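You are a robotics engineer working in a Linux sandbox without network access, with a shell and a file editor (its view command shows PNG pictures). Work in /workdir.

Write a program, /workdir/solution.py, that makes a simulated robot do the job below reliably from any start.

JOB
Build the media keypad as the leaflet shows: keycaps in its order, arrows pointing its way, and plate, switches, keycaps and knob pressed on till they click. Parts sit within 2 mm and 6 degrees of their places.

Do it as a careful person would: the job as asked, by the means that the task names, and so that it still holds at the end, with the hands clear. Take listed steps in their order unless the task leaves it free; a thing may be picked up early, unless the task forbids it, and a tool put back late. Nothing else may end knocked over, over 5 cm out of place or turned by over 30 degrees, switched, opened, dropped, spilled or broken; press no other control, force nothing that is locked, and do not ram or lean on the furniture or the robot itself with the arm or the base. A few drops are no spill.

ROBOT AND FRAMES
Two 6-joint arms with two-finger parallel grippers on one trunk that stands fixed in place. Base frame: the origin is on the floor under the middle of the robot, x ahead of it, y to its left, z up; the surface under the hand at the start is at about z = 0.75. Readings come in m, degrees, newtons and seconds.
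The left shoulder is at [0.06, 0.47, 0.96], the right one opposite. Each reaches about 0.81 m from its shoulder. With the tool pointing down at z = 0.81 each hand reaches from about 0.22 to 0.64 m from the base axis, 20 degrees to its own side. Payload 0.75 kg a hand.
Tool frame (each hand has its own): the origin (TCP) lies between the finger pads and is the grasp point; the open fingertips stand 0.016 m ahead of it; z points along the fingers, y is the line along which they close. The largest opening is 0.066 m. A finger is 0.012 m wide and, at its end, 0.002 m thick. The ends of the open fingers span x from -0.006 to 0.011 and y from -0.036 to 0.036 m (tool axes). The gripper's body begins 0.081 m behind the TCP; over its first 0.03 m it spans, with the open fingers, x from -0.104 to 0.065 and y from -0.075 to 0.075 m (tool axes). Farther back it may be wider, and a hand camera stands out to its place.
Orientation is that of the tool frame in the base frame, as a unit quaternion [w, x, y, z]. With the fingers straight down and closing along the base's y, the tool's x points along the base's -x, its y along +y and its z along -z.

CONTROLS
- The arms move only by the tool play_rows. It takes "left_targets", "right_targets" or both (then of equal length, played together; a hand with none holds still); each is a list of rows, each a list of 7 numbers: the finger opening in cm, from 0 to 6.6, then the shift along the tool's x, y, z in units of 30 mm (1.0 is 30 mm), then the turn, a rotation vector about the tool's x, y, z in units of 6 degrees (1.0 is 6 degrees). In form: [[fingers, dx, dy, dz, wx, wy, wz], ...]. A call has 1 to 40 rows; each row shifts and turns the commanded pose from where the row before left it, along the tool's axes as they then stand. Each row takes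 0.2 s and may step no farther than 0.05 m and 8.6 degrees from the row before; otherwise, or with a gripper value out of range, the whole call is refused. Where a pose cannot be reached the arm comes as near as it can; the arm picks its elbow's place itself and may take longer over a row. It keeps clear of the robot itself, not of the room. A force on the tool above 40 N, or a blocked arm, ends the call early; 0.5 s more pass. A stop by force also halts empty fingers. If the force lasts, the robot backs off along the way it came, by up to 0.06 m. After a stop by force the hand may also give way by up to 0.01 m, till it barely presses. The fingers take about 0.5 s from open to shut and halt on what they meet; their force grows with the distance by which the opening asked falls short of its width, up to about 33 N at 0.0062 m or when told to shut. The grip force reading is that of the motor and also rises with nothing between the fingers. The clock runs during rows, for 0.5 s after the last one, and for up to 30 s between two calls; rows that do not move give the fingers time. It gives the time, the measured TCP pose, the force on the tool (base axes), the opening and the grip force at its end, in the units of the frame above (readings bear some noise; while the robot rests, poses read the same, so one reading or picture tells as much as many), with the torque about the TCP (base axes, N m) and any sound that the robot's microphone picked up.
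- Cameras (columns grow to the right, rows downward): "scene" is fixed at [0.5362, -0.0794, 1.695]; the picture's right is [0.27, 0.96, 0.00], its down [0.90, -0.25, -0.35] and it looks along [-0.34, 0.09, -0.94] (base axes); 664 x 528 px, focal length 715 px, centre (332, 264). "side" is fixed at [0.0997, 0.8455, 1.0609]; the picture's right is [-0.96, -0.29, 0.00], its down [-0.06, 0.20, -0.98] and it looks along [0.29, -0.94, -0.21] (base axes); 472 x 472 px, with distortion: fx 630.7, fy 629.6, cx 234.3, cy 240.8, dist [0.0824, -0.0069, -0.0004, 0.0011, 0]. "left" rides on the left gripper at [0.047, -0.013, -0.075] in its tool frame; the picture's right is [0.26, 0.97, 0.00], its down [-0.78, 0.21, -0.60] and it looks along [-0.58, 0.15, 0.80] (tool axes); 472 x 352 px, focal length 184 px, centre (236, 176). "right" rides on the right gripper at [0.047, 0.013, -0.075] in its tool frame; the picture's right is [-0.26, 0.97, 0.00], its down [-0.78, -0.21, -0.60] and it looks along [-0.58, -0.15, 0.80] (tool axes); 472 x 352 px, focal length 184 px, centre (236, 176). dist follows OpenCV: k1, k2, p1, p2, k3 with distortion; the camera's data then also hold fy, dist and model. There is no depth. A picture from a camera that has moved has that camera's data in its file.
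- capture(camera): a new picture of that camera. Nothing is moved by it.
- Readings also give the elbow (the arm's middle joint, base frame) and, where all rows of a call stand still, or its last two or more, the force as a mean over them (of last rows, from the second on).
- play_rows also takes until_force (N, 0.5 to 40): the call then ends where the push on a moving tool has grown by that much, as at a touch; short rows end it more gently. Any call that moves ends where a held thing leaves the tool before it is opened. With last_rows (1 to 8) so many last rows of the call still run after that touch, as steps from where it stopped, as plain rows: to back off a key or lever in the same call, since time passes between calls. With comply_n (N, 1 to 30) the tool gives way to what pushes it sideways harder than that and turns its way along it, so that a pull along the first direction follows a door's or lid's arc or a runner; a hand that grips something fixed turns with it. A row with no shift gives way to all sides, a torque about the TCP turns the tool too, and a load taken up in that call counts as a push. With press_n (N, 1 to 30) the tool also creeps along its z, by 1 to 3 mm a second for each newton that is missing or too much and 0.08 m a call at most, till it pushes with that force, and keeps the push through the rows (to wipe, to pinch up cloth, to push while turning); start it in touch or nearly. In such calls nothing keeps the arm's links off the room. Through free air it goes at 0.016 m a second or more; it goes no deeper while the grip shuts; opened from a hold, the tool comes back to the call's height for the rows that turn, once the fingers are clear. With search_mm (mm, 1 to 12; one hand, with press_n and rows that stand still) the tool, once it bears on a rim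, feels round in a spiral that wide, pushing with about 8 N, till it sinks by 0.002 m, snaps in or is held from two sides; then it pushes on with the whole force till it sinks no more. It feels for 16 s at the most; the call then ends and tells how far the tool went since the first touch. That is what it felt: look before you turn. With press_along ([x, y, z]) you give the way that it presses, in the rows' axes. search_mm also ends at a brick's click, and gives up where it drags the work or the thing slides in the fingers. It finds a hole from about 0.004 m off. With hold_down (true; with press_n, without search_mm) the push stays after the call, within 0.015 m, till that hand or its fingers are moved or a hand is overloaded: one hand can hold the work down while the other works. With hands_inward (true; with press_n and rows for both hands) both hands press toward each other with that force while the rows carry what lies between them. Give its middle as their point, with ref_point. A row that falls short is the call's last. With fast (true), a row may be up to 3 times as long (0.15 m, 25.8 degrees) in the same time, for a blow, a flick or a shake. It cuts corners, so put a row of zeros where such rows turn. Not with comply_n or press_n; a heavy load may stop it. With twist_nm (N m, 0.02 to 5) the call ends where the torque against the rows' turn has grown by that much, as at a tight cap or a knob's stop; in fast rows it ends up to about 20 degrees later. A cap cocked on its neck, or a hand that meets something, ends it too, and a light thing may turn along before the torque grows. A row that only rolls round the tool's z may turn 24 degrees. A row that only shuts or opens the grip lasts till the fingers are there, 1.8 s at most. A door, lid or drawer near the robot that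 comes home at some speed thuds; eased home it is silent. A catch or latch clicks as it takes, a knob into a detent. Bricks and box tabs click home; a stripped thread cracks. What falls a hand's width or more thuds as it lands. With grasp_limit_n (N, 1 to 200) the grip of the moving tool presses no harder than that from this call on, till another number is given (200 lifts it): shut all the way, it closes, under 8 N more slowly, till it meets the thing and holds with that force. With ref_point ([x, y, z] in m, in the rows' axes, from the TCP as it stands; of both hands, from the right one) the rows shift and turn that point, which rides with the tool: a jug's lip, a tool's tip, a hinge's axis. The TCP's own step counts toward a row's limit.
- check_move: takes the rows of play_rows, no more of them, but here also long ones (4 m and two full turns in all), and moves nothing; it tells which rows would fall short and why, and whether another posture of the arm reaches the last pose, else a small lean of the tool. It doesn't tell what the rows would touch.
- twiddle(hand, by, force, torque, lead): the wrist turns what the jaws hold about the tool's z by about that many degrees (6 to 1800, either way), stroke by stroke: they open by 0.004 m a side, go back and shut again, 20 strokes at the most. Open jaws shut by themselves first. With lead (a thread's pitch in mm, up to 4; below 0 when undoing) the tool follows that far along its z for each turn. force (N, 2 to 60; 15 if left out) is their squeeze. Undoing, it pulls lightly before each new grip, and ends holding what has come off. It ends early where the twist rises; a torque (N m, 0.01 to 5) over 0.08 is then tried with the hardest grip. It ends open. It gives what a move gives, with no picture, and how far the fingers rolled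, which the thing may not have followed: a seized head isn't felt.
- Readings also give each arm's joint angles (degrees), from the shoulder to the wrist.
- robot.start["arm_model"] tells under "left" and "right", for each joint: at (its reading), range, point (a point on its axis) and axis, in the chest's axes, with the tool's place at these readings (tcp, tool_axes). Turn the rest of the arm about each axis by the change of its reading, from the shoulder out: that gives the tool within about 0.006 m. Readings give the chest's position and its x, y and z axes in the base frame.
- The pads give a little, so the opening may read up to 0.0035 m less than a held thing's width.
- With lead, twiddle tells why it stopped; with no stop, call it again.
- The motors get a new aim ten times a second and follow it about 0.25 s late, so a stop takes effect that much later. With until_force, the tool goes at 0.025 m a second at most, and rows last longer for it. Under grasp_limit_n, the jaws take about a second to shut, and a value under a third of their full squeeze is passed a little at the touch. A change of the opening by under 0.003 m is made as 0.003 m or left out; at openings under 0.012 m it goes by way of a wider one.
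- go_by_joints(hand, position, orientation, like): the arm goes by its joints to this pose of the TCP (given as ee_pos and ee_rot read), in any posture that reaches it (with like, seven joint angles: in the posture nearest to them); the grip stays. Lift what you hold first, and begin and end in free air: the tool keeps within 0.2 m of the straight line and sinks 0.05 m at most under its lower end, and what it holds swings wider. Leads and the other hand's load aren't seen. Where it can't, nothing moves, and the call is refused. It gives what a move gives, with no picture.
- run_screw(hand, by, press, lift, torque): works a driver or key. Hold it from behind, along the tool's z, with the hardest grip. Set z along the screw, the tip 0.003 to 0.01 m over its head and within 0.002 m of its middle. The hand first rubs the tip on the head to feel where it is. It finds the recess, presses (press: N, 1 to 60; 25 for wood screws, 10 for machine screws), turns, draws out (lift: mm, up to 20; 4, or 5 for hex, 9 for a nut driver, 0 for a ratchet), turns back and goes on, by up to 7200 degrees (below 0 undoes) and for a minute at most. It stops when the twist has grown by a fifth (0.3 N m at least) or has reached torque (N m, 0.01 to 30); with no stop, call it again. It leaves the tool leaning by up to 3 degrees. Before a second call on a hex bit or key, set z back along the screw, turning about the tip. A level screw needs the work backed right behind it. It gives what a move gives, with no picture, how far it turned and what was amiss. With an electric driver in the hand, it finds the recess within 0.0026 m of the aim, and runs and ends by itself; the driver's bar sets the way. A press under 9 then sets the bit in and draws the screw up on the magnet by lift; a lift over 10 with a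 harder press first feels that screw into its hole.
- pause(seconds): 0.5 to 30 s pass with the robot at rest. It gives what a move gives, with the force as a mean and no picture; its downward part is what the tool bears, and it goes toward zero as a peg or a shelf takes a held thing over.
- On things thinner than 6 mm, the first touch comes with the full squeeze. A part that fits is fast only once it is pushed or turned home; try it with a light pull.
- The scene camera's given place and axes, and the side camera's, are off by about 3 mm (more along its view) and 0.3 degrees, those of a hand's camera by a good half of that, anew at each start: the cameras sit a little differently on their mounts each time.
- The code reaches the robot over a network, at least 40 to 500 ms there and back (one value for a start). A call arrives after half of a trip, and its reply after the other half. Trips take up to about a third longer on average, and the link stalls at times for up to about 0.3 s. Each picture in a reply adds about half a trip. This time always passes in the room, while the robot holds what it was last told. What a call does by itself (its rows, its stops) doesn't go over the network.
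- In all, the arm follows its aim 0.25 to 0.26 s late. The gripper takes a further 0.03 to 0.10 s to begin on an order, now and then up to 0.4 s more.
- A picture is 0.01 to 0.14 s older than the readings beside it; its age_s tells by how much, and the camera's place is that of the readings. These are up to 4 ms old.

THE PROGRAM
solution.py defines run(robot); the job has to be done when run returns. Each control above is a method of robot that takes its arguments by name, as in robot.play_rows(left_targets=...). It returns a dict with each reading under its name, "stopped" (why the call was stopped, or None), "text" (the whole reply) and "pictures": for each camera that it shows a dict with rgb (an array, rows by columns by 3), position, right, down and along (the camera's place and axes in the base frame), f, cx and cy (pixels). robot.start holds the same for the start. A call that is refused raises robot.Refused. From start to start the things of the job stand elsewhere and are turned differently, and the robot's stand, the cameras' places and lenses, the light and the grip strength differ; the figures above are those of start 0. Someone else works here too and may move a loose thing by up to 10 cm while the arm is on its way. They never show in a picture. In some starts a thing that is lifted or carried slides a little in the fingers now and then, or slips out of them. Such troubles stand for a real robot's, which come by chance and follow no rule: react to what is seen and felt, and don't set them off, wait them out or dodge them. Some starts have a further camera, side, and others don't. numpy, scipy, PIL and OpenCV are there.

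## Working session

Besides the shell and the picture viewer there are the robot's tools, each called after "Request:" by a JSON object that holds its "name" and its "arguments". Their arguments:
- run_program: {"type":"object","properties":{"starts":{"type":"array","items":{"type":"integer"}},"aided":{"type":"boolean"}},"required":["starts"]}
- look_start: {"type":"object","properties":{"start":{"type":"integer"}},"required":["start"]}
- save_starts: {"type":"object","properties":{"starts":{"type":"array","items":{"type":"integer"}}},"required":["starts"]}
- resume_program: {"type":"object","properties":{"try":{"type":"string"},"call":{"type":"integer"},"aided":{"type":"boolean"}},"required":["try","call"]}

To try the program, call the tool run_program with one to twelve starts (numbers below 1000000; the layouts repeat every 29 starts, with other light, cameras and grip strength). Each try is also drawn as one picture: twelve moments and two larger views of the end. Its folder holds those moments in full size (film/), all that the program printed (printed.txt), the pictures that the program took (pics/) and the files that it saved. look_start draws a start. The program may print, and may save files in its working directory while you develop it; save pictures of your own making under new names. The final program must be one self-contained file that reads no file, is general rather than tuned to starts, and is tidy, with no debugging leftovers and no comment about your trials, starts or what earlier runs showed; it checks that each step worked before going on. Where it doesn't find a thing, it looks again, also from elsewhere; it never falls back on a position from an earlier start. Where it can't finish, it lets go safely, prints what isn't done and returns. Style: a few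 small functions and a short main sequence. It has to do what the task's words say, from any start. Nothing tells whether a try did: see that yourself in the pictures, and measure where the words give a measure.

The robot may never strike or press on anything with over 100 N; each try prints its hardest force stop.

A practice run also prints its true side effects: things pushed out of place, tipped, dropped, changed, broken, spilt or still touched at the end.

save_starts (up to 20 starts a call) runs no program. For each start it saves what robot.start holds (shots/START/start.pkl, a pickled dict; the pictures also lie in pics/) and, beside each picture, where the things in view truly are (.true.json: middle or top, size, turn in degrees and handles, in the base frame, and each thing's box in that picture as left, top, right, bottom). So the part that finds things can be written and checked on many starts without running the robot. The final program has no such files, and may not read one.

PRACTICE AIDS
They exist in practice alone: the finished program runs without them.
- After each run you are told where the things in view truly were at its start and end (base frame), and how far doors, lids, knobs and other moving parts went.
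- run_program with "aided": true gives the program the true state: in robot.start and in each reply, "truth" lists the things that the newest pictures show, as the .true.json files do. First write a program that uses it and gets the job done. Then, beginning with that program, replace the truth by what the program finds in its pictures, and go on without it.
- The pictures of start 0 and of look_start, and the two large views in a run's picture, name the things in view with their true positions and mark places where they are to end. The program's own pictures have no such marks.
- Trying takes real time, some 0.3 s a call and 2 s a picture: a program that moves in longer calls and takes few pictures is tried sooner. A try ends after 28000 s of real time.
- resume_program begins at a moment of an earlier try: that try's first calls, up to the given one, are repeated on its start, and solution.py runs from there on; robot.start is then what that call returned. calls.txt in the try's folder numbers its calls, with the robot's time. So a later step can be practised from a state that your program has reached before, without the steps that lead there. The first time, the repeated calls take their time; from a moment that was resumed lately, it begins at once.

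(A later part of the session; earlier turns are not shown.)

```bash
cd /workdir; cat src/h_parts.py; cat exp/trace.py exp/e25.py; cat tools/t_contact.py
```

```text
# ---------------------------------------------------------------- recognising small parts

def to_segment(points, a, b):
    """The squared distance from the segment between a and b."""
    x, y, (dx, dy) = points[..., 0] - a[0], points[..., 1] - a[1], b - a
    share = np.clip((x * dx + y * dy) / (dx * dx + dy * dy + 1e-9), 0, 1)
    return (x - share * dx) ** 2 + (y - share * dy) ** 2


def find_paints(view, board):
    """Notes for each pixel how likely it shows each of PAINTS, and any thing at all. The mat sets the white balance."""
    level = np.log(view.image + 5)
    hue = level[..., ::2] - level[..., 1:2]
    spots = view.project(carry(board, at_height(np.mgrid[-285:286:5, -95:96:5].reshape(2, -1).T, 0)))
    on_mat = sample(hue, spots)[(sample(view.open, spots) > 0.99) & (sample(view.image, spots).max(1) < 245)]
    mat = MINT
    for spread in (0.15, 0.08, 0.04):
        weights = np.exp(-((on_mat - mat) ** 2).sum(1) / spread ** 2 / 2)
        mat = (weights @ on_mat + 1e-3 * MINT) / (weights.sum() + 1e-3)
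    hue -= (mat - MINT).astype(np.float32)
    depth = np.linalg.norm(hue, axis=2)
    misfit = [to_segment(hue, 0.55 * np.float32(full), 4 * np.float32(full)) / (0.04 + 0.14 * depth) ** 2 for full in HUES.values()]
    misfit += [(depth / 0.065) ** 2, np.minimum(to_segment(hue, MINT, WOOD), to_segment(hue, WOOD, PLYWOOD)) / 0.05 ** 2]
    *hues, grey, ground = np.exp(-np.minimum(misfit, 50) / 2).astype(np.float32)
    light = level.mean(2)
    light -= cv2.blur(light * ground, (45, 45)) / (cv2.blur(ground, (45, 45)) + 1e-9)
    pale, dark, lit = 1 / (1 + np.exp([-5 * (light + 0.8), 6 * (light + 0.5), -8 * (light + 0.65)]))
    scale = view.open / (sum(hues) + grey + ground + 0.03)
    view.shares = np.dstack([*hues, grey * pale, grey * dark + ground * (1 - lit), ground * lit]) * scale[..., None]
    view.cover = (sum(hues) + grey) * scale


def likeness(view, skin, poses):
    """For each pose, the area (mm²) on which the picture shows the part's paints rather than the ground."""
    placed = (inv(view.pose) @ poses).astype(np.float32)
    facing = np.maximum(-np.einsum("ni,nij->nj", unit(placed[:, :3, 3]), placed[:, :3, :3]) @ skin[:, 3:6].T, 0)
    rows, columns, count = view.shares.shape
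    column, row = np.moveaxis(view.pixels(carry(placed, skin[:, :3])).astype(np.int32), -1, 0)
    cell = (row.clip(0, rows - 1) * columns + column.clip(0, columns - 1)) * count
    return (facing * (view.shares.take(cell + skin[:, 6].astype(int)) - view.shares.take(cell + count - 1))).sum(1)


def off_board(board, points):
    """How far (mm) the points lie outside the board's outline."""
    return (abs(carry(inv(board), points)[..., :2]) / MM - [295, 105]).max(-1)


def floor_under(board, points):
    return board[2, 3] - (off_board(board, points) > 2) * (MAT_Z - TABLE_Z)


def grounded(kind, poses, floor):
    """These poses, raised or lowered till the part stands on the floor."""
    return shift(np.multiply.outer(floor - carry(poses, kind.corners)[..., 2].min(-1), Z)) @ poses


def lying(kind, board, rest, guesses):
    """Poses of a part that rests at this tilt, for rows of x, y, yaw and lean about x and y."""
    points = guesses[:, :3] * [1, 1, 0]
    poses = turn(guesses[:, [3, 4, 2]] * [1, 1, 0]) @ about(Z, guesses[:, 2]) @ about(Y, rest * DEG)
    poses[:, :3, 3] = points - poses[:, :3, 2] * kind.middle * MM
    return grounded(kind, poses, floor_under(board, points))


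def search(views, board, point, kind, rest, leaning, random):
    """The likeliest pose near the point for a part that lies at this tilt, or leans from there."""
    skin = kind.skin[::4] * [1, 1, 1, 4, 4, 4, 1]
    spread = np.array([5 * MM, 5 * MM, 2, 0.45 * leaning, 0.45 * leaning])
    best = np.array([[*point[:2], 0, 0, 0]])
    for count, keep in ((600, 24), (300, 12), (200, 8), (150, 5), (100, 1)):
        guesses = np.vstack([best, np.resize(best, (count, 5)) + random.normal(size=(count, 5)) * spread])
        poses = lying(kind, board, rest, guesses)
        in_edge = abs(off_board(board, centre(kind, poses)) - 4) < 2 - leaning
        scores = np.mean([likeness(view, skin, poses) for view in views], 0) - 0.5 * (gap(guesses, point) / MM) ** 2
        scores -= 999 * (in_edge | (np.hypot(*guesses[:, 3:].T) > 55 * DEG))
        best = guesses[np.argsort(-scores)[:keep]]
        spread = np.minimum(spread * 0.55, [2 * MM, 2 * MM, 0.3, 0.2, 0.2])
    return lying(kind, board, rest, best)[0]


def centre(kind, pose):
    return carry(pose, kind.middle * MM * Z)


def mark_contrast(views, kind, poses):
    """How clearly (-1 to 1) the pictures show the part's mark, for each alias of its pose in them."""
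    points, normal, paints = kind.marked[:, :3], unit(kind.marked[0, 3:6]), kind.marked[:, 6]
    mark = paints != paints[0]
    total, weight = 0, 0.5
    for view, pose in zip(views, poses):
        pixels = view.project(carry(pose @ kind.aliases, points))
        light = np.log(sample(view.image, pixels) + 5).mean(2)
        step = (light[:, mark].mean(1) - light[:, ~mark].mean(1)) * (1 if paints[mark][0] == PAINTS.index("white") else -1)
        facing = rotate(pose @ kind.aliases, normal) @ unit(view.pose[:3, 3] - centre(kind, pose))
        facing = np.clip(facing - 0.3, 0, 1) * sample(view.open, pixels).mean(1) ** 4
        total, weight = total + facing * np.tanh(2.5 * (step - 0.22)), weight + facing
    return total / weight


def fit_part(views, kind, guess, leaning):
    """Refines the pose by the part's edges, with each view a little off; gives how well it explains them, and the pose."""
    middle = shift(centre(kind, guess))
    spread = np.r_[np.array([6, 6, 6] if leaning else [1, 1, 6]) * DEG, np.tile([1.8, 1.8, 0.4], len(views)) * MM]
    poses = lambda x: shift(x[3:].reshape(-1, 3)) @ middle @ turn(x[:3]) @ inv(middle) @ guess
    place = lambda x: inv([view.pose for view in views]) @ poses(x)
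    sights = [(view, kind.edges) for view in views]
    x, _ = align(sights, place, spread, (4, 3, 2))
    guess = guess @ kind.aliases[np.argmax(mark_contrast(views, kind, poses(x)))]
    x, quality = align(sights, place, spread, (2, 1.5), x)
    paints = np.mean([likeness(view, kind.skin, pose[None]) for view, pose in zip(views, poses(x))])
    pose = moved_to(poses(x)[0], poses(x)[:, :3, 3].mean(0))
    looks = paints / 700 + 0.2 * mark_contrast(views, kind, poses(x))[0]
    return quality + looks - 0.17 * leaning + 0.05 * upright(pose) - 0.07 * (kind is SWITCH), pose


def upright(pose):
    return tilt_of(pose) < 15 * DEG


def readings(views, board, point, kinds):
    """What may lie at the point: rows of score, kind and pose."""
    paints = np.mean([paints_at(view, point + np.mgrid[-8:9:2, -8:9:2, 0:1].reshape(3, -1).T * MM) for view in views], 0)
    found, random = [], np.random.default_rng(0)
    for kind in kinds:
        for rest, leaning in 2 * [(rest, False) for rest in kind.rests] + 3 * [(0, True), (0, True), (kind.rests[-1], True)] + [(kind.rests[1], True)]:
            if resemblance(kind, paints) > 0.3:
                score, pose = fit_part(views, kind, search(views, board, point, kind, rest, leaning, random), leaning)
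                found.append((score, kind, grounded(kind, pose, floor_under(board, centre(kind, pose)))))
    return found


def propped_readings(views, board, point, kind):
    """Like `readings`, for a keycap that leans on the rack or on a stand."""
    found, spots = [], [spot for spot in board @ WALL_SPOTS if gap(spot[:3, 3], point) < 10 * MM]
    for spot, tilt, back in itertools.product(spots, (100, 115, 130, 145), (0, 2.5)):
        guess = spot @ shift(-back * MM * X) @ about(Y, tilt * DEG) @ shift(-kind.middle * MM * Z)
        score, pose = fit_part(views, kind, grounded(kind, guess, MAT_Z), True)
        found.append((score + 0.19, kind, grounded(kind, pose, MAT_Z)))
    return found


def paints_at(view, points):
    column, row = view.project(points).astype(int).clip(0, np.array(view.open.shape[::-1]) - 1).T
    return view.shares[row, column].mean(0)


def resemblance(kind, paints):
    """How well (0 to 1) a mix of paints suits this kind of part."""
    own = np.bincount(kind.skin[:, 6].astype(int), minlength=len(PAINTS)) / len(kind.skin)
    return np.sqrt(own * paints / (paints[:-1].sum() + 1e-3)).sum()


import pickle, sys, time, traceback, functools
np.set_printoptions(precision=2, suppress=True, linewidth=200)
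OUT = open('out.txt', 'w', buffering=1); DEPTH = [0]; PICS = []; MOVES = []; STATE = dict(troubles=0, cap=2600, most=9, tag='')
class Enough(Exception): pass
def say(*a): print(' ' * DEPTH[0], *a, file=OUT)
def fmt(T): return '[%s]' % ' '.join('%.1f' % v for v in np.r_[T[:3, 3] / MM, rotation_vector(T) / DEG])
def brief(v):
    if isinstance(v, (Kind, Big)): return v.name
    if isinstance(v, Arm): return v.side
    if isinstance(v, Thing): return 'Thing(%s %s%s)' % (v.kind and v.kind.name, (v.point / MM).round(), '' if v.pose is None else ' T%d' % (tilt_of(v.pose) / DEG))
    if isinstance(v, np.ndarray): return fmt(v) if v.shape == (4, 4) else str(v.round(1)) if v.shape == (3,) else str(v.shape)
    if isinstance(v, float): return '%.3f' % v
    if isinstance(v, tuple): return ' '.join(map(brief, v))
    return '' if isinstance(v, (Bench, View, Relief, list)) else str(v)
class Spy:
    def __init__(s, robot): s.r = robot; s.n = 0; s.t = 0; s.truth = None; s.start = robot.start; s.Refused = robot.Refused
    def __getattr__(s, name):
        def call(**k):
            if s.n > STATE['cap'] or STATE['troubles'] > STATE['most']: raise Enough('enough')
            try: r = getattr(s.r, name)(**k)
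            except s.Refused as e: s.n += 1; say('!! refused', name, str(e)[:150]); raise
            s.n += 1; s.t = r.get('time', s.t)
            if name == 'capture':
                s.truth = r.get('truth'); s.pic = r['pictures'][k['camera']]
                if k['camera'] == 'scene': PICS.append(('scene', s.pic, camera_pose(s.pic), None, None, s.truth, [], 'scene'))
            odd = [l for l in r['text'].split('\n') if 'heard' in l or 'short' in l]
            if odd or r.get('stopped'): say('!!', s.n, odd, r.get('stopped'), r.get('left_wrist_force'))
            return r
        return call
def traced(name, owner=None):
    f = getattr(owner, name) if owner else globals()[name]
    @functools.wraps(f)
    def g(*a, **k):
        say('>', name, '#%d t%.0f' % (SPY.n, SPY.t), brief(tuple(x for x in a if not isinstance(x, np.ndarray)))); DEPTH[0] += 1; STATE['tag'] = name
        if name in CHECKPOINTS: checkpoint(a[0])
        try: r = f(*a, **k)
        except Trouble as e:
            if not hasattr(e, 'said'): say('TROUBLE', e); print('#%d' % SPY.n, e); e.said = 1; STATE['troubles'] += 1
            raise
        finally: DEPTH[0] -= 1
        if r is not None: say('<', name, brief(r))
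        elif name == 'inspect': say('<', brief(a[1]), a[1] in a[0].loose)
        elif name == 'survey': say('<', ' '.join(str((t.point[:2] / MM).round()) + PAINTS[np.argmax(t.paints[:-1])][:3] for t in a[0].loose))
        return r
    setattr(owner, name, g) if owner else globals().__setitem__(name, g)
CHECKPOINTS = ('fit_small', 'fit_plate', 'fit_circuit_board')
def checkpoint(b):
    idx = lambda k: KINDS.index(k) if k else None
    pickle.dump(dict(arms=[{k: v for k, v in vars(a).items() if k not in ('robot', 'part')} for a in b.arms], board=b.board, leaflet=b.leaflet,
        parts=[vars(p) for p in (b.circuit, b.plate, b.keypad)], big=[p.name for p in b.big], loose=[(t.point, t.paints, idx(t.kind), t.pose) for t in b.loose]), open('ck%d.pkl' % SPY.n, 'wb'))
def restore(robot, name):
    S = pickle.load(open('/workdir/runs/' + name, 'rb')); b = Bench.__new__(Bench); b.robot = robot
    b.arms = b.left, b.right = Arm.__new__(Arm), Arm.__new__(Arm)
    for a, d in zip(b.arms, S['arms']): vars(a).update(d); a.robot = robot; a.part = None; a.read(robot.start)
    b.board, b.leaflet = S['board'], S['leaflet']; parts = b.circuit, b.plate, b.keypad = [Big(**{k: v for k, v in d.items() if k != "littered"}) for d in S["parts"]]; b.big = [p for p in parts if p.name in S['big']]
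    b.wary, b.tips = False, 0; b.loose = [Thing(p, q, None if k is None else KINDS[k], T) for p, q, k, T in S['loose']]
    return b
for n in '''inspect look_over_table pick_up set_down choose_grasp choose_any_grasp move_into_the_open make_room measure_big find_big lay_down move_big put_on_pins
 back_on_stands press_on lower fit_circuit_board fit_plate insert fit_small calibrate recover free_hands put_right tip_off take_big turn_over'''.split():
    if n in globals(): traced(n)
traced('survey', Bench); traced('get_ready', Bench)
locate_ = locate
def locate(view, edges, guess, spread, frame=None):
    pose, q = locate_(view, edges, guess, spread, frame); who = sys._getframe(1).f_code.co_name
    say(who, 'pic%d q%.2f' % (len(PICS) - 1, q), fmt(inv(guess) @ pose)); PICS[-1][6].append((edges, guess, pose))
    return pose, q
readings_ = readings
def readings(views, *a):
    r = readings_(views, *a); s = sorted(r, key=lambda x: -x[0]); say('pic%d' % (len(PICS) - 1), ' | '.join('%s %.2f T%d' % (k.name[:6], s, tilt_of(p) / DEG) for s, k, p in s[:5]))
    if r: PICS[-1][6].append((s[0][1].edges, s[0][2], s[0][2]))
    return r
look_ = Arm.look
def look(a):
    v = look_(a); PICS.append((STATE.get('tag'), SPY.pic, v.pose, a.pose, a.width, SPY.truth, [], a.side)); return v
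Arm.look = look
slide_ = Arm.slide
def slide(a, goal, step=15 * MM):
    slide_(a, goal, step)
    if step < 4 * MM: say('slide', fmt(inv(goal) @ a.pose), 'F', a.force)
Arm.slide = slide
settle_ = Arm.settle
def settle(a, goal, *r):
    n = SPY.n; settle_(a, goal, *r); say('settle', SPY.n - n, fmt(inv(goal) @ a.pose))
Arm.settle = settle
push_ = Arm.push
def push(a, rest, force, rows=4):
    push_(a, rest, force, rows); say('push', force, fmt(inv(a.true_pose(rest)) @ a.pose), 'F', a.force)
Arm.push = push
grip_ = Arm.set_grip
def set_grip(a, width, **k):
    grip_(a, width, **k)
    if width == 0: say('width', a.width)
Arm.set_grip = set_grip
main_ = run
def run(robot):
    global SPY
    SPY = Spy(robot)
    try: globals().get('main', main_)(SPY)
    except (Trouble, Enough) as e: print('GAVE UP', e)
    except Exception: say(traceback.format_exc()); print(traceback.format_exc().strip().split('\n')[-1])
    say('end #%d t%.0f cpu %.0f pics %d' % (SPY.n, SPY.t, time.process_time(), len(PICS))); print('end #%d' % SPY.n)
    pickle.dump(PICS, open('pics.pkl', 'wb'))
import os, re
START = int(re.search(r'start(\d+)', os.getcwd())[1]); RNG = np.random.default_rng(START); REC = []
def record(bench, seat, what, miss):
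    a = bench.left; a.look()
    REC.append(dict(what=what, pic=SPY.pic, cam=a.pose @ a.true_mount(), tool=a.pose, mount=a.true_mount(), width=a.width, held=a.held, kind=KINDS.index(a.part),
        pose=bench.keypad.pose, edges=bench.keypad.edges, seat=seat, truth=SPY.truth, miss=miss, clicks=a.clicks, force=a.force)); PICS.pop()
    pickle.dump(REC[-1], open('rec%03d.pkl' % len(REC), 'wb'))
def insert(bench, seat, goal):
    arm, keypad, kind, at_first = bench.left, bench.keypad, bench.left.part, bench.left.clicks
    travel(arm, raised(goal, kind.entry + 20), bench.relief(without=keypad))
    n = 2 if kind in KEYCAPS else int(RNG.random() < .5)
    angle = RNG.uniform(0, 7, n); extra = np.c_[np.cos(angle), np.sin(angle)] * RNG.uniform(1.5, 3.2, (n, 1)) * MM
    for i, aside in enumerate(np.vstack([extra, ASIDE])):
        goal, clicks = line_up(bench, seat, goal), arm.clicks
        if i == 0: record(bench, seat, 'hover', None)
        *beside, above = miss = lower(arm, shift(rotate(keypad.pose, np.r_[aside, 0])) @ goal, kind.entry)
        record(bench, seat, 'off' if i < n else 'contact', miss)
        if i >= n and above < 3.5 and np.hypot(*beside) < 2 or arm.clicks > clicks:
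            break
    else:
        raise Trouble(f"the {kind.name} would not go in")
    if arm.clicks == clicks:
        push_till_click(arm, 32)
        record(bench, seat, 'clicked' if arm.clicks > clicks else 'pushed', miss)
    arm.release()
    arm.slide(raised(goal, 22))
    if arm.clicks == clicks:
        press_on(arm, raised(keypad.pose @ seat, kind.top), kind.width - 10)
    if arm.clicks == at_first:
        raise Trouble(f"the {kind.name} did not click")
traced('insert'); STATE['most'] = 3
from dv import *
import glob
def load(f):
    r=pickle.load(open(f,'rb')); r['kind']=KINDS[r['kind']]; return r
def view_of(r):
    return View(r['pic'],r['cam'],[carry(inv(r['mount']),finger_corners(s,r['width'])) for s in(-1,1)])
def true_miss(r):
    T=r['truth']; pl=[t for t in T if 'plate' in t['name']]
    if not pl: return None
    pl=pl[0]; k=r['kind']; name='switch' if k is SWITCH else 'knob' if k is KNOB else 'keycap'
    F=flat(*pl['centre'],pl['yaw']*DEG); want=np.array([r['seat'][0,3]/MM,0,{'switch':5.3,'knob':12,'keycap':13}[name]])
    c=[carry(inv(F),t['centre'])/MM-want for t in T if name in t['name'] and 'plate' not in t['name']]
    return min(c,key=lambda v:np.linalg.norm(v[:2])) if c else None
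def seen(r,sz=2,hs=(1.5,0.7,1,2,4,2)):
    v=view_of(r); k=r['kind']; g=r['tool']@r['held']; fr=moved_to(r['tool'],centre(k,g))
    p,q=locate(v,k.edges,g,hs,fr); v.hide(carry(inv(r['cam'])@p,k.corners))
    kp,q2=locate(v,r['edges'],r['pose'],(2,2,sz,.4,.4,1),r['pose']@r['seat'])
    return (inv(kp@r['seat'])@p)[:3,3]/MM,q,q2,(inv(r['pose']@r['seat'])@kp@r['seat'])[:3,3]/MM,(inv(fr)@p@inv(g)@fr)[:3,3]/MM
if __name__=='__main__':
  for d in sorted(glob.glob('/workdir/runs/%s*'%sys.argv[1])):
    for f in sorted(glob.glob(d+'/rec*.pkl'))[:int(sys.argv[3])]:
        r=load(f)
        if sys.argv[2] not in r['kind'].name: continue
        s,q,q2,dk,dp=seen(r); t=true_miss(r); f1=lambda v:' '.join('%5.1f'%x for x in v) if v is not None else ' '*17
        m=None if r['miss'] is None else rotate(inv(r['pose']),r['miss'])
        print(f[21:-4].replace('/rec',' '),'%-7s'%r['what'],'true',f1(t),'| seen',f1(s),'| arm',f1(m),'| dk',f1(dk),'q%.2f %.2f'%(q,q2))
```

```bash
cd /workdir; grep -n "insert\|TROUBLE" runs/062_start311/out.txt | head -20; awk '/> insert/{n++} n==4' runs/062_start311/out.txt | head -70
```

```text
151:  > insert #282 t442 
250:   TROUBLE the switch would not go in
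301:  > insert #541 t850 
393:   TROUBLE the switch would not go in
429:  > insert #763 t1203 
528:   TROUBLE the switch would not go in
594:  > insert #1060 t1687 
630:  > insert #1120 t1780 
664:  > insert #1171 t1861 
706:  > insert #1239 t1972 
805:   TROUBLE the switch would not go in
  > insert #1060 t1687 
   measure_held pic127 q0.59 [-0.8 0.0 0.8 0.1 1.8 0.1]
   line_up pic127 q0.76 [0.2 0.1 0.3 0.0 -0.1 -0.1]
   > lower #1065 t1692 left 5
    settle 9 [-1.4 1.8 1.7 -0.2 -0.1 0.1]
    slide [-1.3 0.4 -0.7 -0.5 0.1 -0.0] F [-2.8  5.5  6.4]
    slide [-1.4 0.2 -4.5 -0.5 -0.0 -0.0] F [ 2.8 -2.3 11.9]
   < lower [0.7 1.1 3.5]
   measure_held pic128 q0.58 [-0.2 -0.0 0.6 0.3 0.0 -0.1]
   line_up pic128 q0.74 [-0.2 0.6 -0.1 0.0 0.1 -0.1]
   > lower #1079 t1715 left 5
    settle 3 [0.2 0.1 -0.9 -0.2 0.1 -0.1]
    slide [0.1 -0.2 -0.5 -0.3 0.1 -0.1] F [-1.6  1.5  4.6]
    slide [-0.1 -0.5 -4.0 -0.3 -0.0 0.0] F [ 1.9 -2.8 10.6]
   < lower [ 0.3 -0.2  3. ]
   push 14 [0.1 0.3 0.7 -0.0 -0.0 -0.0] F [-6.6  6.7 11.2]
   push 20 [0.1 0.2 0.8 -0.1 -0.0 0.0] F [-6.1  5.5 16.6]
   push 26 [0.1 0.2 0.8 -0.1 0.1 0.0] F [-2.4  1.4 20.7]
   push 32 [0.0 0.2 1.0 -0.3 0.0 0.0] F [ 3.6 -4.9 27.3]
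   push 0 [0.2 -0.3 -0.9 -0.4 0.1 0.1] F [-10.    8.6  -0.5]
   > press_on #1093 t1736 left 5.600
    settle 9 [-0.2 0.2 -0.6 0.2 0.1 0.1]
    slide [-0.1 -0.6 -3.6 0.1 0.0 0.1] F [-12.8  11.3   6.1]
    !! 1106 ['heard: snap'] None [3.4, -3.4, 12.5]
    push 14 [-0.1 0.1 1.0 -0.1 -0.0 0.1] F [ 3.4 -3.4 12.5]
    push 0 [-0.1 0.1 0.7 -0.1 -0.0 0.1] F [ 0.1  0.3 -1.6]
   < press_on -2.659
 > fit_small #1108 t1761  switch -35.050
  > choose_grasp #1108 t1761  Thing(switch [357. 166. 768.] T0) 0
  < choose_grasp left [-3.5 0.0 23.8 -180.0 0.0 0.0] 0.077
  > pick_up #1108 t1761  left Thing(switch [357. 166. 768.] T0)
   reach_for pic129 q0.58 [0.7 -0.4 0.0 -0.1 -0.2 -0.3]
   settle 4 [-0.5 -0.1 -0.1 0.0 0.0 -0.2]
   slide [-0.5 -0.0 -0.6 -0.1 -0.0 -0.2] F [ 1.3 -1.9  3.3]
   width 0.0144
   measure_held pic130 q0.67 [0.4 0.2 1.0 0.1 -2.2 0.4]
```

```bash
cd /workdir; cat src/b_shapes.py; cat src/j_plan.py
```

```text
# ---------------------------------------------------------------- shapes (sizes in mm)

def oblong(length, width=None, x=0.0, y=0.0):
    return np.array([[-1, -1], [1, -1], [1, 1], [-1, 1]]) * [length / 2, (width or length) / 2] + [x, y]


def disc(diameter, x=0.0, y=0.0, corners=20):
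    angles = np.arange(corners) * 2 * np.pi / corners
    return diameter / 2 * np.c_[np.cos(angles), np.sin(angles)] + [x, y]


def at_height(outline, z):
    return np.c_[outline, np.full(len(outline), z)] * MM


def edge(a, b, spacing, normal=Z, other=None, smooth=False):
    """Rows of point, direction, the normals of both faces, and whether it shows only as a contour."""
    count = max(1, round(np.linalg.norm(b - a) / (spacing * MM)))
    points = a + np.outer((np.arange(count) + 1) / (count + 1), b - a)
    rest = np.r_[unit(b - a), normal, normal if other is None else other, smooth]
    return np.c_[points, np.tile(rest, (count, 1))]


def rim(outline, z, spacing=3, normal=Z):
    corners = at_height(outline, z)
    return np.vstack([edge(a, b, spacing, normal) for a, b in zip(corners, np.roll(corners, -1, 0))])


def solid(lower, z0, upper, z1, spacing=3, smooth=False):
    """The edges of a convex body between two outlines."""
    low, high = at_height(lower, z0), at_height(upper, z1)
    faces = unit(np.cross(np.roll(low, -1, 0) - low, high - low))
    return np.vstack([rows for i in range(len(low)) for rows in (
        edge(low[i - 1], low[i], spacing, faces[i - 1], -Z), edge(high[i - 1], high[i], spacing, faces[i - 1], Z),
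        edge(low[i], high[i], spacing, faces[i - 1], faces[i], smooth))])


def finger_edges(side):
    """The outline of one open fingertip, as the hand camera sees it."""
    ends = np.array([(15.5, 50.4, -20), (8.3, 34.8, 15.7), (8.3, 33, 15.7), (-1.5, 33, 15.7), (-14.1, 36.4, -20)])
    ends = ends * [1, side, 1] * MM
    return np.vstack([edge(ends[i], ends[i + 1], spacing, -Z) for i, spacing in ((0, 3), (2, 1.5), (3, 3))])


def spots_along(outline):
    """Places for a keycap that stands on its side against this outline, with x toward it."""
    for a, b in zip(outline, np.roll(outline, -1, 0)):
        count, inward = int(np.linalg.norm(b - a) / 26), np.arctan2(*(b - a)[::-1]) + np.pi / 2
        for i in range(count):
            yield flat(*(a + (b - a) * (i + 0.5) / count) * MM, 8.5 * MM, inward) @ shift(-4.5 * MM * X)


FINGER_EDGES = np.vstack([finger_edges(-1), finger_edges(1)])
MAT_EDGES = rim(oblong(582, 202), 0, 6)
RACK = oblong(190, 28, 165, -55)
STANDS = [oblong(5.4, 34, x, y) for x, y in ((-257, -45), (-133, -45), (-245, 45), (-145, 45))]
WALL_SPOTS = np.array([spot for outline in [RACK] + STANDS for spot in spots_along(outline)])
RACK_EDGES = np.vstack([rim(RACK, 6.2, 5)] + [rim(oblong(14.6, x=165 + 36 * i, y=-55), 6.2, 4) for i in range(-2, 3)])
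KEY_X, KNOB_X = -16 + 19.05 * np.arange(-2, 3), 52
PIN_HOLES = [disc(4.3, x, corners=8) for x in (-73, 73)]
CASE_RIM = rim(oblong(159.5, 45.5), 13.4)
CASE_EDGES = np.vstack([CASE_RIM] + [rim(disc(5.3, x, y, 10), 19.2) for x in (-30, 30) for y in (-14, 14)])
CIRCUIT_EDGES = np.vstack([rim(outline, 1.6) for outline in [oblong(154.3, 40.2)] + PIN_HOLES]
                          + [rim(oblong(*size, x), 1.6, 2) for x in KEY_X for size in ((3.2, 2.6), (12.7, 12.7), (15.3, 15.3))]
                          + [solid(oblong(12, x=KNOB_X), 1.6, oblong(12, x=KNOB_X), 8, 2)])
PLATE_EDGES = np.vstack([rim(outline, 5, 2.5) for outline in [oblong(160.3, 46.3), disc(17.8, KNOB_X)] + PIN_HOLES
                         + [oblong(14.05, x=x) for x in KEY_X]])

# Colours as (log red/green, log blue/green), measured from neutral grey.
MINT, WOOD, PLYWOOD = np.array([[-0.2, -0.06], [0.09, -0.24], [0.26, -0.42]])
HUES = dict(blue=(-0.45, 0.5), green=(-0.62, -0.5), yellow=(0.2, -0.95), red=(0.9, -0.05), orange=(0.68, -0.34))
PAINTS = list(HUES) + ["white", "black", "ground"]


def within(outline, points):
    sides, offsets = np.roll(outline, -1, 0) - outline, points[:, None, :2] - outline
    return (sides[:, 0] * offsets[..., 1] >= sides[:, 1] * offsets[..., 0]).all(1)


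def face(outline, z, up, paint, marks=(), spacing=1.0):
    """Rows of point, normal times area and paint for a level face that bears marks (outline, paint)."""
    grid = np.stack(np.meshgrid(*[np.arange(-11.5, 12) * spacing] * 2), -1).reshape(-1, 2)
    grid = grid[within(outline, grid)]
    paints = np.full(len(grid), PAINTS.index(paint))
    for shape, ink in marks:
        paints[within(shape, grid)] = PAINTS.index(ink)
    return np.c_[at_height(grid, z), np.tile(up * Z * spacing ** 2, (len(grid), 1)), paints]


def walls(lower, z0, upper, z1, paint):
    """Rows like those of `face`, for the walls between two outlines."""
    low, high, rows = at_height(lower, z0), at_height(upper, z1), []
    for i in range(len(low)):
        along, up = (low[i] - low[i - 1] + high[i] - high[i - 1]) / 2 / MM, (high[i] - low[i]) / MM
        counts = [int(np.linalg.norm(side) / 1.3) + 1 for side in (along, up)]
        for u, v in itertools.product(*[(np.arange(count) + 0.5) / count for count in counts]):
            point = (1 - v) * (u * low[i] + (1 - u) * low[i - 1]) + v * (u * high[i] + (1 - u) * high[i - 1])
            rows.append([*point, *np.cross(along, up) / np.prod(counts), PAINTS.index(paint)])
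    return np.array(rows)


def arrow(back, tip, half):
    return np.array([[back, -half], [tip, 0], [back, half]])[::1 if tip > back else -1]


@dataclass(eq=False)
class Kind:
    """A kind of small part. Its frame lies in the middle of its underside, with x toward the knob's end."""
    name: str
    edges: np.ndarray
    skin: np.ndarray
    marked: np.ndarray      # the face that bears its mark
    aliases: np.ndarray     # the turns of it that only the mark tells apart
    corners: np.ndarray
    width: float
    middle: float           # the height of its middle
    rests: tuple            # the tilts at which it lies still
    turns: int              # in how many ways it fits its place
    hold: float             # the height of the fingertips on it when it is fitted
    entry: float            # how far above its seat it meets the keypad
    seat: float             # the height of its seat over the underside of the case
    top: float              # the height of the face on which it may be pressed


PROPPED = 100               # the tilt of a keycap that stands on its side, which it does only against a wall


def keycap(colour, ink, symbol, turns):
    body = oblong(18.1), 0, oblong(15.6), 9
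    top = face(body[2], 9, 1, colour, [(mark, ink) for mark in symbol])
    edges = [solid(*body, 1.5), rim(oblong(16), 0, 2.5, -Z), rim(disc(5.5, corners=8), 1, 1, -Z)]
    return Kind(colour + " keycap", np.vstack(edges + [rim(mark, 9, 1.5) for mark in symbol]),
                np.vstack([walls(*body, colour), face(body[0], 0, -1, colour), top]), top, QUARTER_TURNS[:4 // turns],
                np.vstack([at_height(*body[:2]), at_height(*body[2:])]), width=18, middle=4.5, rests=(0, PROPPED, 180),
                turns=turns, hold=2, entry=4.5, seat=31.1, top=9)


def key_switch():
    base, lid, stem = (oblong(12.6), 0, oblong(14.6), 5), (oblong(15.6), 5.2, oblong(13.2), 11.7), (oblong(4), 11.7, oblong(4), 15)
    top = face(lid[2], 11.7, 1, "white", [(oblong(6.2), "orange")])
    edges = [solid(*lid, 1.5), rim(oblong(6.2), 11.8, 1.5), rim(base[0], 0, 1.5, -Z)]
    skin = [walls(*base, "black"), face(base[0], 0, -1, "black"), walls(*lid, "white"), walls(*stem, "orange"), top]
    corners = [at_height(*level) for level in (base[:2], lid[:2], lid[2:], (disc(4.2, corners=4), 15))]
    return Kind("switch", np.vstack(edges), np.vstack(skin), top, QUARTER_TURNS[:1], np.vstack(corners), width=15.6, middle=7,
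                rests=(0, 73, 104, 146), turns=4, hold=7.8, entry=5, seat=20.6, top=12)


def knob():
    body = disc(22), 0, disc(22.1), 15.7
    underside = face(body[0], 0, -1, "yellow", [(disc(6.5), "black")], 1.5)
    skin = [walls(*body, "yellow"), face(body[2], 15.7, 1, "yellow", spacing=1.5), underside]
    return Kind("knob", np.vstack([solid(*body, 1.8, True), rim(disc(6.5, corners=10), 0, 1, -Z)]), np.vstack(skin), underside,
                np.array([np.eye(4), shift(15.7 * MM * Z) @ about(Y, np.pi)]),
                np.vstack([at_height(*body[:2]), at_height(*body[2:])]), width=22, middle=8, rests=(0, 90, 180),
                turns=24, hold=4, entry=12, seat=26.6, top=15.7)


SWITCH, KNOB = key_switch(), knob()
KEYCAPS = [keycap("blue", "white", [arrow(5.2, 0, 4.3), arrow(0, -5.2, 4.3)], 1),
           keycap("green", "white", [arrow(-3.5, 4.7, 4.6)], 1),
           keycap("yellow", "black", [arrow(-5.2, 0, 4.3), arrow(0, 5.2, 4.3)], 1),
           keycap("white", "black", [oblong(7.2)], 4),
           keycap("red", "white", [disc(8)], 4)]
KINDS = [SWITCH, *KEYCAPS, KNOB]


# ---------------------------------------------------------------- choosing grasps

APPROACH = 30               # mm along the fingers
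REGRASP = 10                # the cost of setting a part down and taking it anew
YAWS, LEANS, SLANTS = np.arange(0, 360, 30), np.arange(-50, 51, 5), np.arange(0, 360, 5)


def gripping(height, slant=0.0, depth=0.0, x=0.0):
    """The tool's pose in a part's frame, its tips `depth` past the point at this height."""
    return pointing_down(np.array([x, 0, height]) * MM, 0, slant) @ shift(depth * MM * Z - FINGERTIP)


def opening(kind):
    return (kind.width + 8) * MM


def strain(arm, poses):
    """How awkward these poses are for the arm; infinite where it cannot come and go."""
    q = np.array([arm.joints_for(each) for each in (poses, backed(poses, APPROACH), raised(poses, 25))])
    slack = np.minimum(q - LOWEST, HIGHEST - q).min(0) / DEG
    cost = np.exp(-slack.clip(0) / [2, 2, 11, 10, 5, 4]) @ [4, 4, 16, 4, 4, 4] + 8 * (1 + poses[..., 2, 2])
    return np.where((slack > 0).all(-1) & (poses[..., 2, 2] < -0.5), cost, np.inf)


def effort(arm, poses, relief, width):
    """The strain of these poses, plus a cost for how near the hand comes to other things."""
    cost = strain(arm, poses)
    room = relief.room(carry(poses[cost < np.inf], hand_points(width)))
    cost[cost < np.inf] += np.where(room < -2, np.inf, 16 * np.exp(-room / 2))
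    return cost


def free_spots(bench, relief):
    """Clear places on the mat, spread out from where both hands reach."""
    points = carry(bench.board, at_height(np.mgrid[-270:271:6, -78:79:6].reshape(2, -1).T, 0))
    room = relief.room(points[:, None] + at_height(np.vstack([disc(26, corners=16), disc(12, corners=6)]), 1))
    order = np.argsort(abs(points[:, 1]) + abs(points[:, 0] - 0.33) / 2 - room * 0.01)
    spots = []
    for point in points[order][room[order] >= 5]:
        if all(gap(point, spot) > 25 * MM for spot in spots):
            spots.append(point)
    return shift(spots[:30])


def wall_spots(bench, relief):
    spots = bench.board @ WALL_SPOTS
    return spots[relief.room(carry(spots, at_height(np.mgrid[-16:1:4, -12:13:4].reshape(2, -1).T, -7))) >= 2]


class Regrasps:
    """The cheapest ways of getting a held part upright into the left hand by setting it down and taking it anew.

    A grasp's slant is the angle between the fingers and the part's own down, about the line along which they close.
    """

    def __init__(self, bench, kind, relief):
        free = free_spots(bench, relief)
        self.spots = np.concatenate([free, wall_spots(bench, relief)]) if PROPPED in kind.rests else free
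        poses = self.spots[:, None, None] @ about(Z, YAWS * DEG)[:, None] @ gripping(4.5, LEANS * DEG)
        self.efforts = np.array([effort(arm, poses, relief, opening(kind)) for arm in bench.arms])     # arm, spot, yaw, lean
        straight = np.max([np.roll(self.efforts[0, :, :, len(LEANS) // 2], 3 * i, 1) for i in range(4)], 0)
        at_wall = (np.arange(len(self.spots)) >= len(free))[:, None]
        self.holding = np.full((2, len(SLANTS)), np.inf)                                              # arm, slant
        for _ in range(5):
            self.letting_go = np.full((len(SLANTS), *straight.shape), np.inf)                          # tilt, spot, yaw
            for rest in kind.rests:
                taking = [(self.efforts + self.holding[:, None, None, np.round((LEANS - tilt) / 5).astype(int) % 72]).min((0, 3))
                          for tilt in (rest, -rest)]
                lying_so = np.minimum(taking[0], np.roll(taking[1], 6, 1))
                if rest in (0, 180):
                    lying_so = np.minimum(lying_so, np.roll(lying_so, 3, 1))
                if rest == 0:
                    lying_so = np.minimum(lying_so, straight)
                lying_so = np.where(at_wall & (YAWS == 0) if rest == PROPPED else ~at_wall, lying_so, np.inf)
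                for tilt, cost in ((rest, lying_so), (-rest, np.roll(lying_so, 6, 1))):
                    topple = (wrap(SLANTS - tilt, 360) / (8 if rest else 17)) ** 4
                    self.letting_go = np.minimum(self.letting_go, REGRASP + cost + topple[:, None, None])
            self.holding = np.array([[self.placings(hand, slant).min() for slant in SLANTS] for hand in (0, 1)])

    def placings(self, hand, slant):
        """The whole cost by spot, yaw and lean at which this hand may set the part down."""
        return self.efforts[hand] + np.moveaxis(self.letting_go[np.round((LEANS - slant) / 5).astype(int) % 72], 0, -1)

    def best_placing(self, hand, slant):
        costs = self.placings(hand, slant)
        spot, yaw, lean = np.unravel_index(np.argmin(costs), costs.shape)
        return self.spots[spot] @ pointing_down(0 * Z, YAWS[yaw] * DEG, LEANS[lean] * DEG)


def choose_grasp(bench, thing, seat, reluctance):
    """The arm and grasp with which best to take the part, and that grasp's effort; `reluctance` weighs against regrasps."""
    kind, relief = thing.kind, bench.relief(without=thing)
    turns = about(Z, np.linspace(0, 2 * np.pi, max(4, kind.turns), endpoint=False))
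    fitting = strain(bench.left, seat @ HALF_TURNS @ gripping(kind.hold)).clip(0, 999)
    grasps = turns @ gripping(kind.hold)
    costs = effort(bench.left, thing.pose @ grasps, relief, opening(kind))
    costs += [fitting[0], np.inf, fitting[1], np.inf] if kind.turns == 1 else fitting.min()
    options = [(costs - fitting.min(), bench.left, grasps)]
    if options[0][0].min() > REGRASP + reluctance:
        for arm, onward in zip(bench.arms, Regrasps(bench, kind, relief).holding):
            for x, height, fault in [(0, 4.5, 0), (0, 7.8, 8)] + [(-4, 4.5, 4), (4, 4.5, 4)] * (kind is not KNOB):
                grasps = turns[:, None] @ gripping(kind.middle, SLANTS * DEG, max(kind.middle - height, -0.8), x)
                costs = effort(arm, thing.pose @ grasps, relief, opening(kind)) + onward + fault + reluctance
                options.append((costs.ravel(), arm, grasps.reshape(-1, 4, 4)))
    costs, arm, grasps = min(options, key=lambda option: option[0].min())
    grasp = grasps[np.argmin(costs)]
    return arm, grasp, effort(arm, thing.pose @ grasp[None], relief, opening(kind))[0] if costs.min() < np.inf else np.inf


def choose_any_grasp(bench, thing):
    """Like `choose_grasp`, for a hemmed-in part that may be taken by any two sides or corners; also gives the opening."""
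    relief, corners, options = bench.relief(without=thing), carry(thing.pose, thing.kind.corners), []
    low = corners[:, 2].min()
    for spin in about(Z, np.arange(0, 360, 10) * DEG):
        tools = shift([*thing.point[:2], low]) @ spin @ gripping(max(4.5, (thing.point[2] - low) / MM - 2), LEANS * DEG)
        width = 2 * abs((corners - thing.point) @ spin[:3, 1]).max() + 6 * MM
        for arm in bench.arms:
            costs = effort(arm, tools, relief, width) + (width - opening(thing.kind)) / (2 * MM)
            options.append((arm, inv(thing.pose) @ tools[np.argmin(costs)], costs.min(), width))
    return min(options, key=lambda option: option[2])


def seated_tools(bench, seat):
    """The poses at which the left hand, with its fingers across the keypad, has the part that it holds in the seat."""
    arm = bench.left
    tools = seat @ about(Z, np.linspace(0, 2 * np.pi, arm.part.turns, endpoint=False)) @ inv(arm.held)
    across = abs(tools[:, 1, 1])
    return bench.keypad.pose @ tools[(across > max(0.95, across.max() - 1e-3)) & (tools[:, 2, 2] < -0.95)]
```

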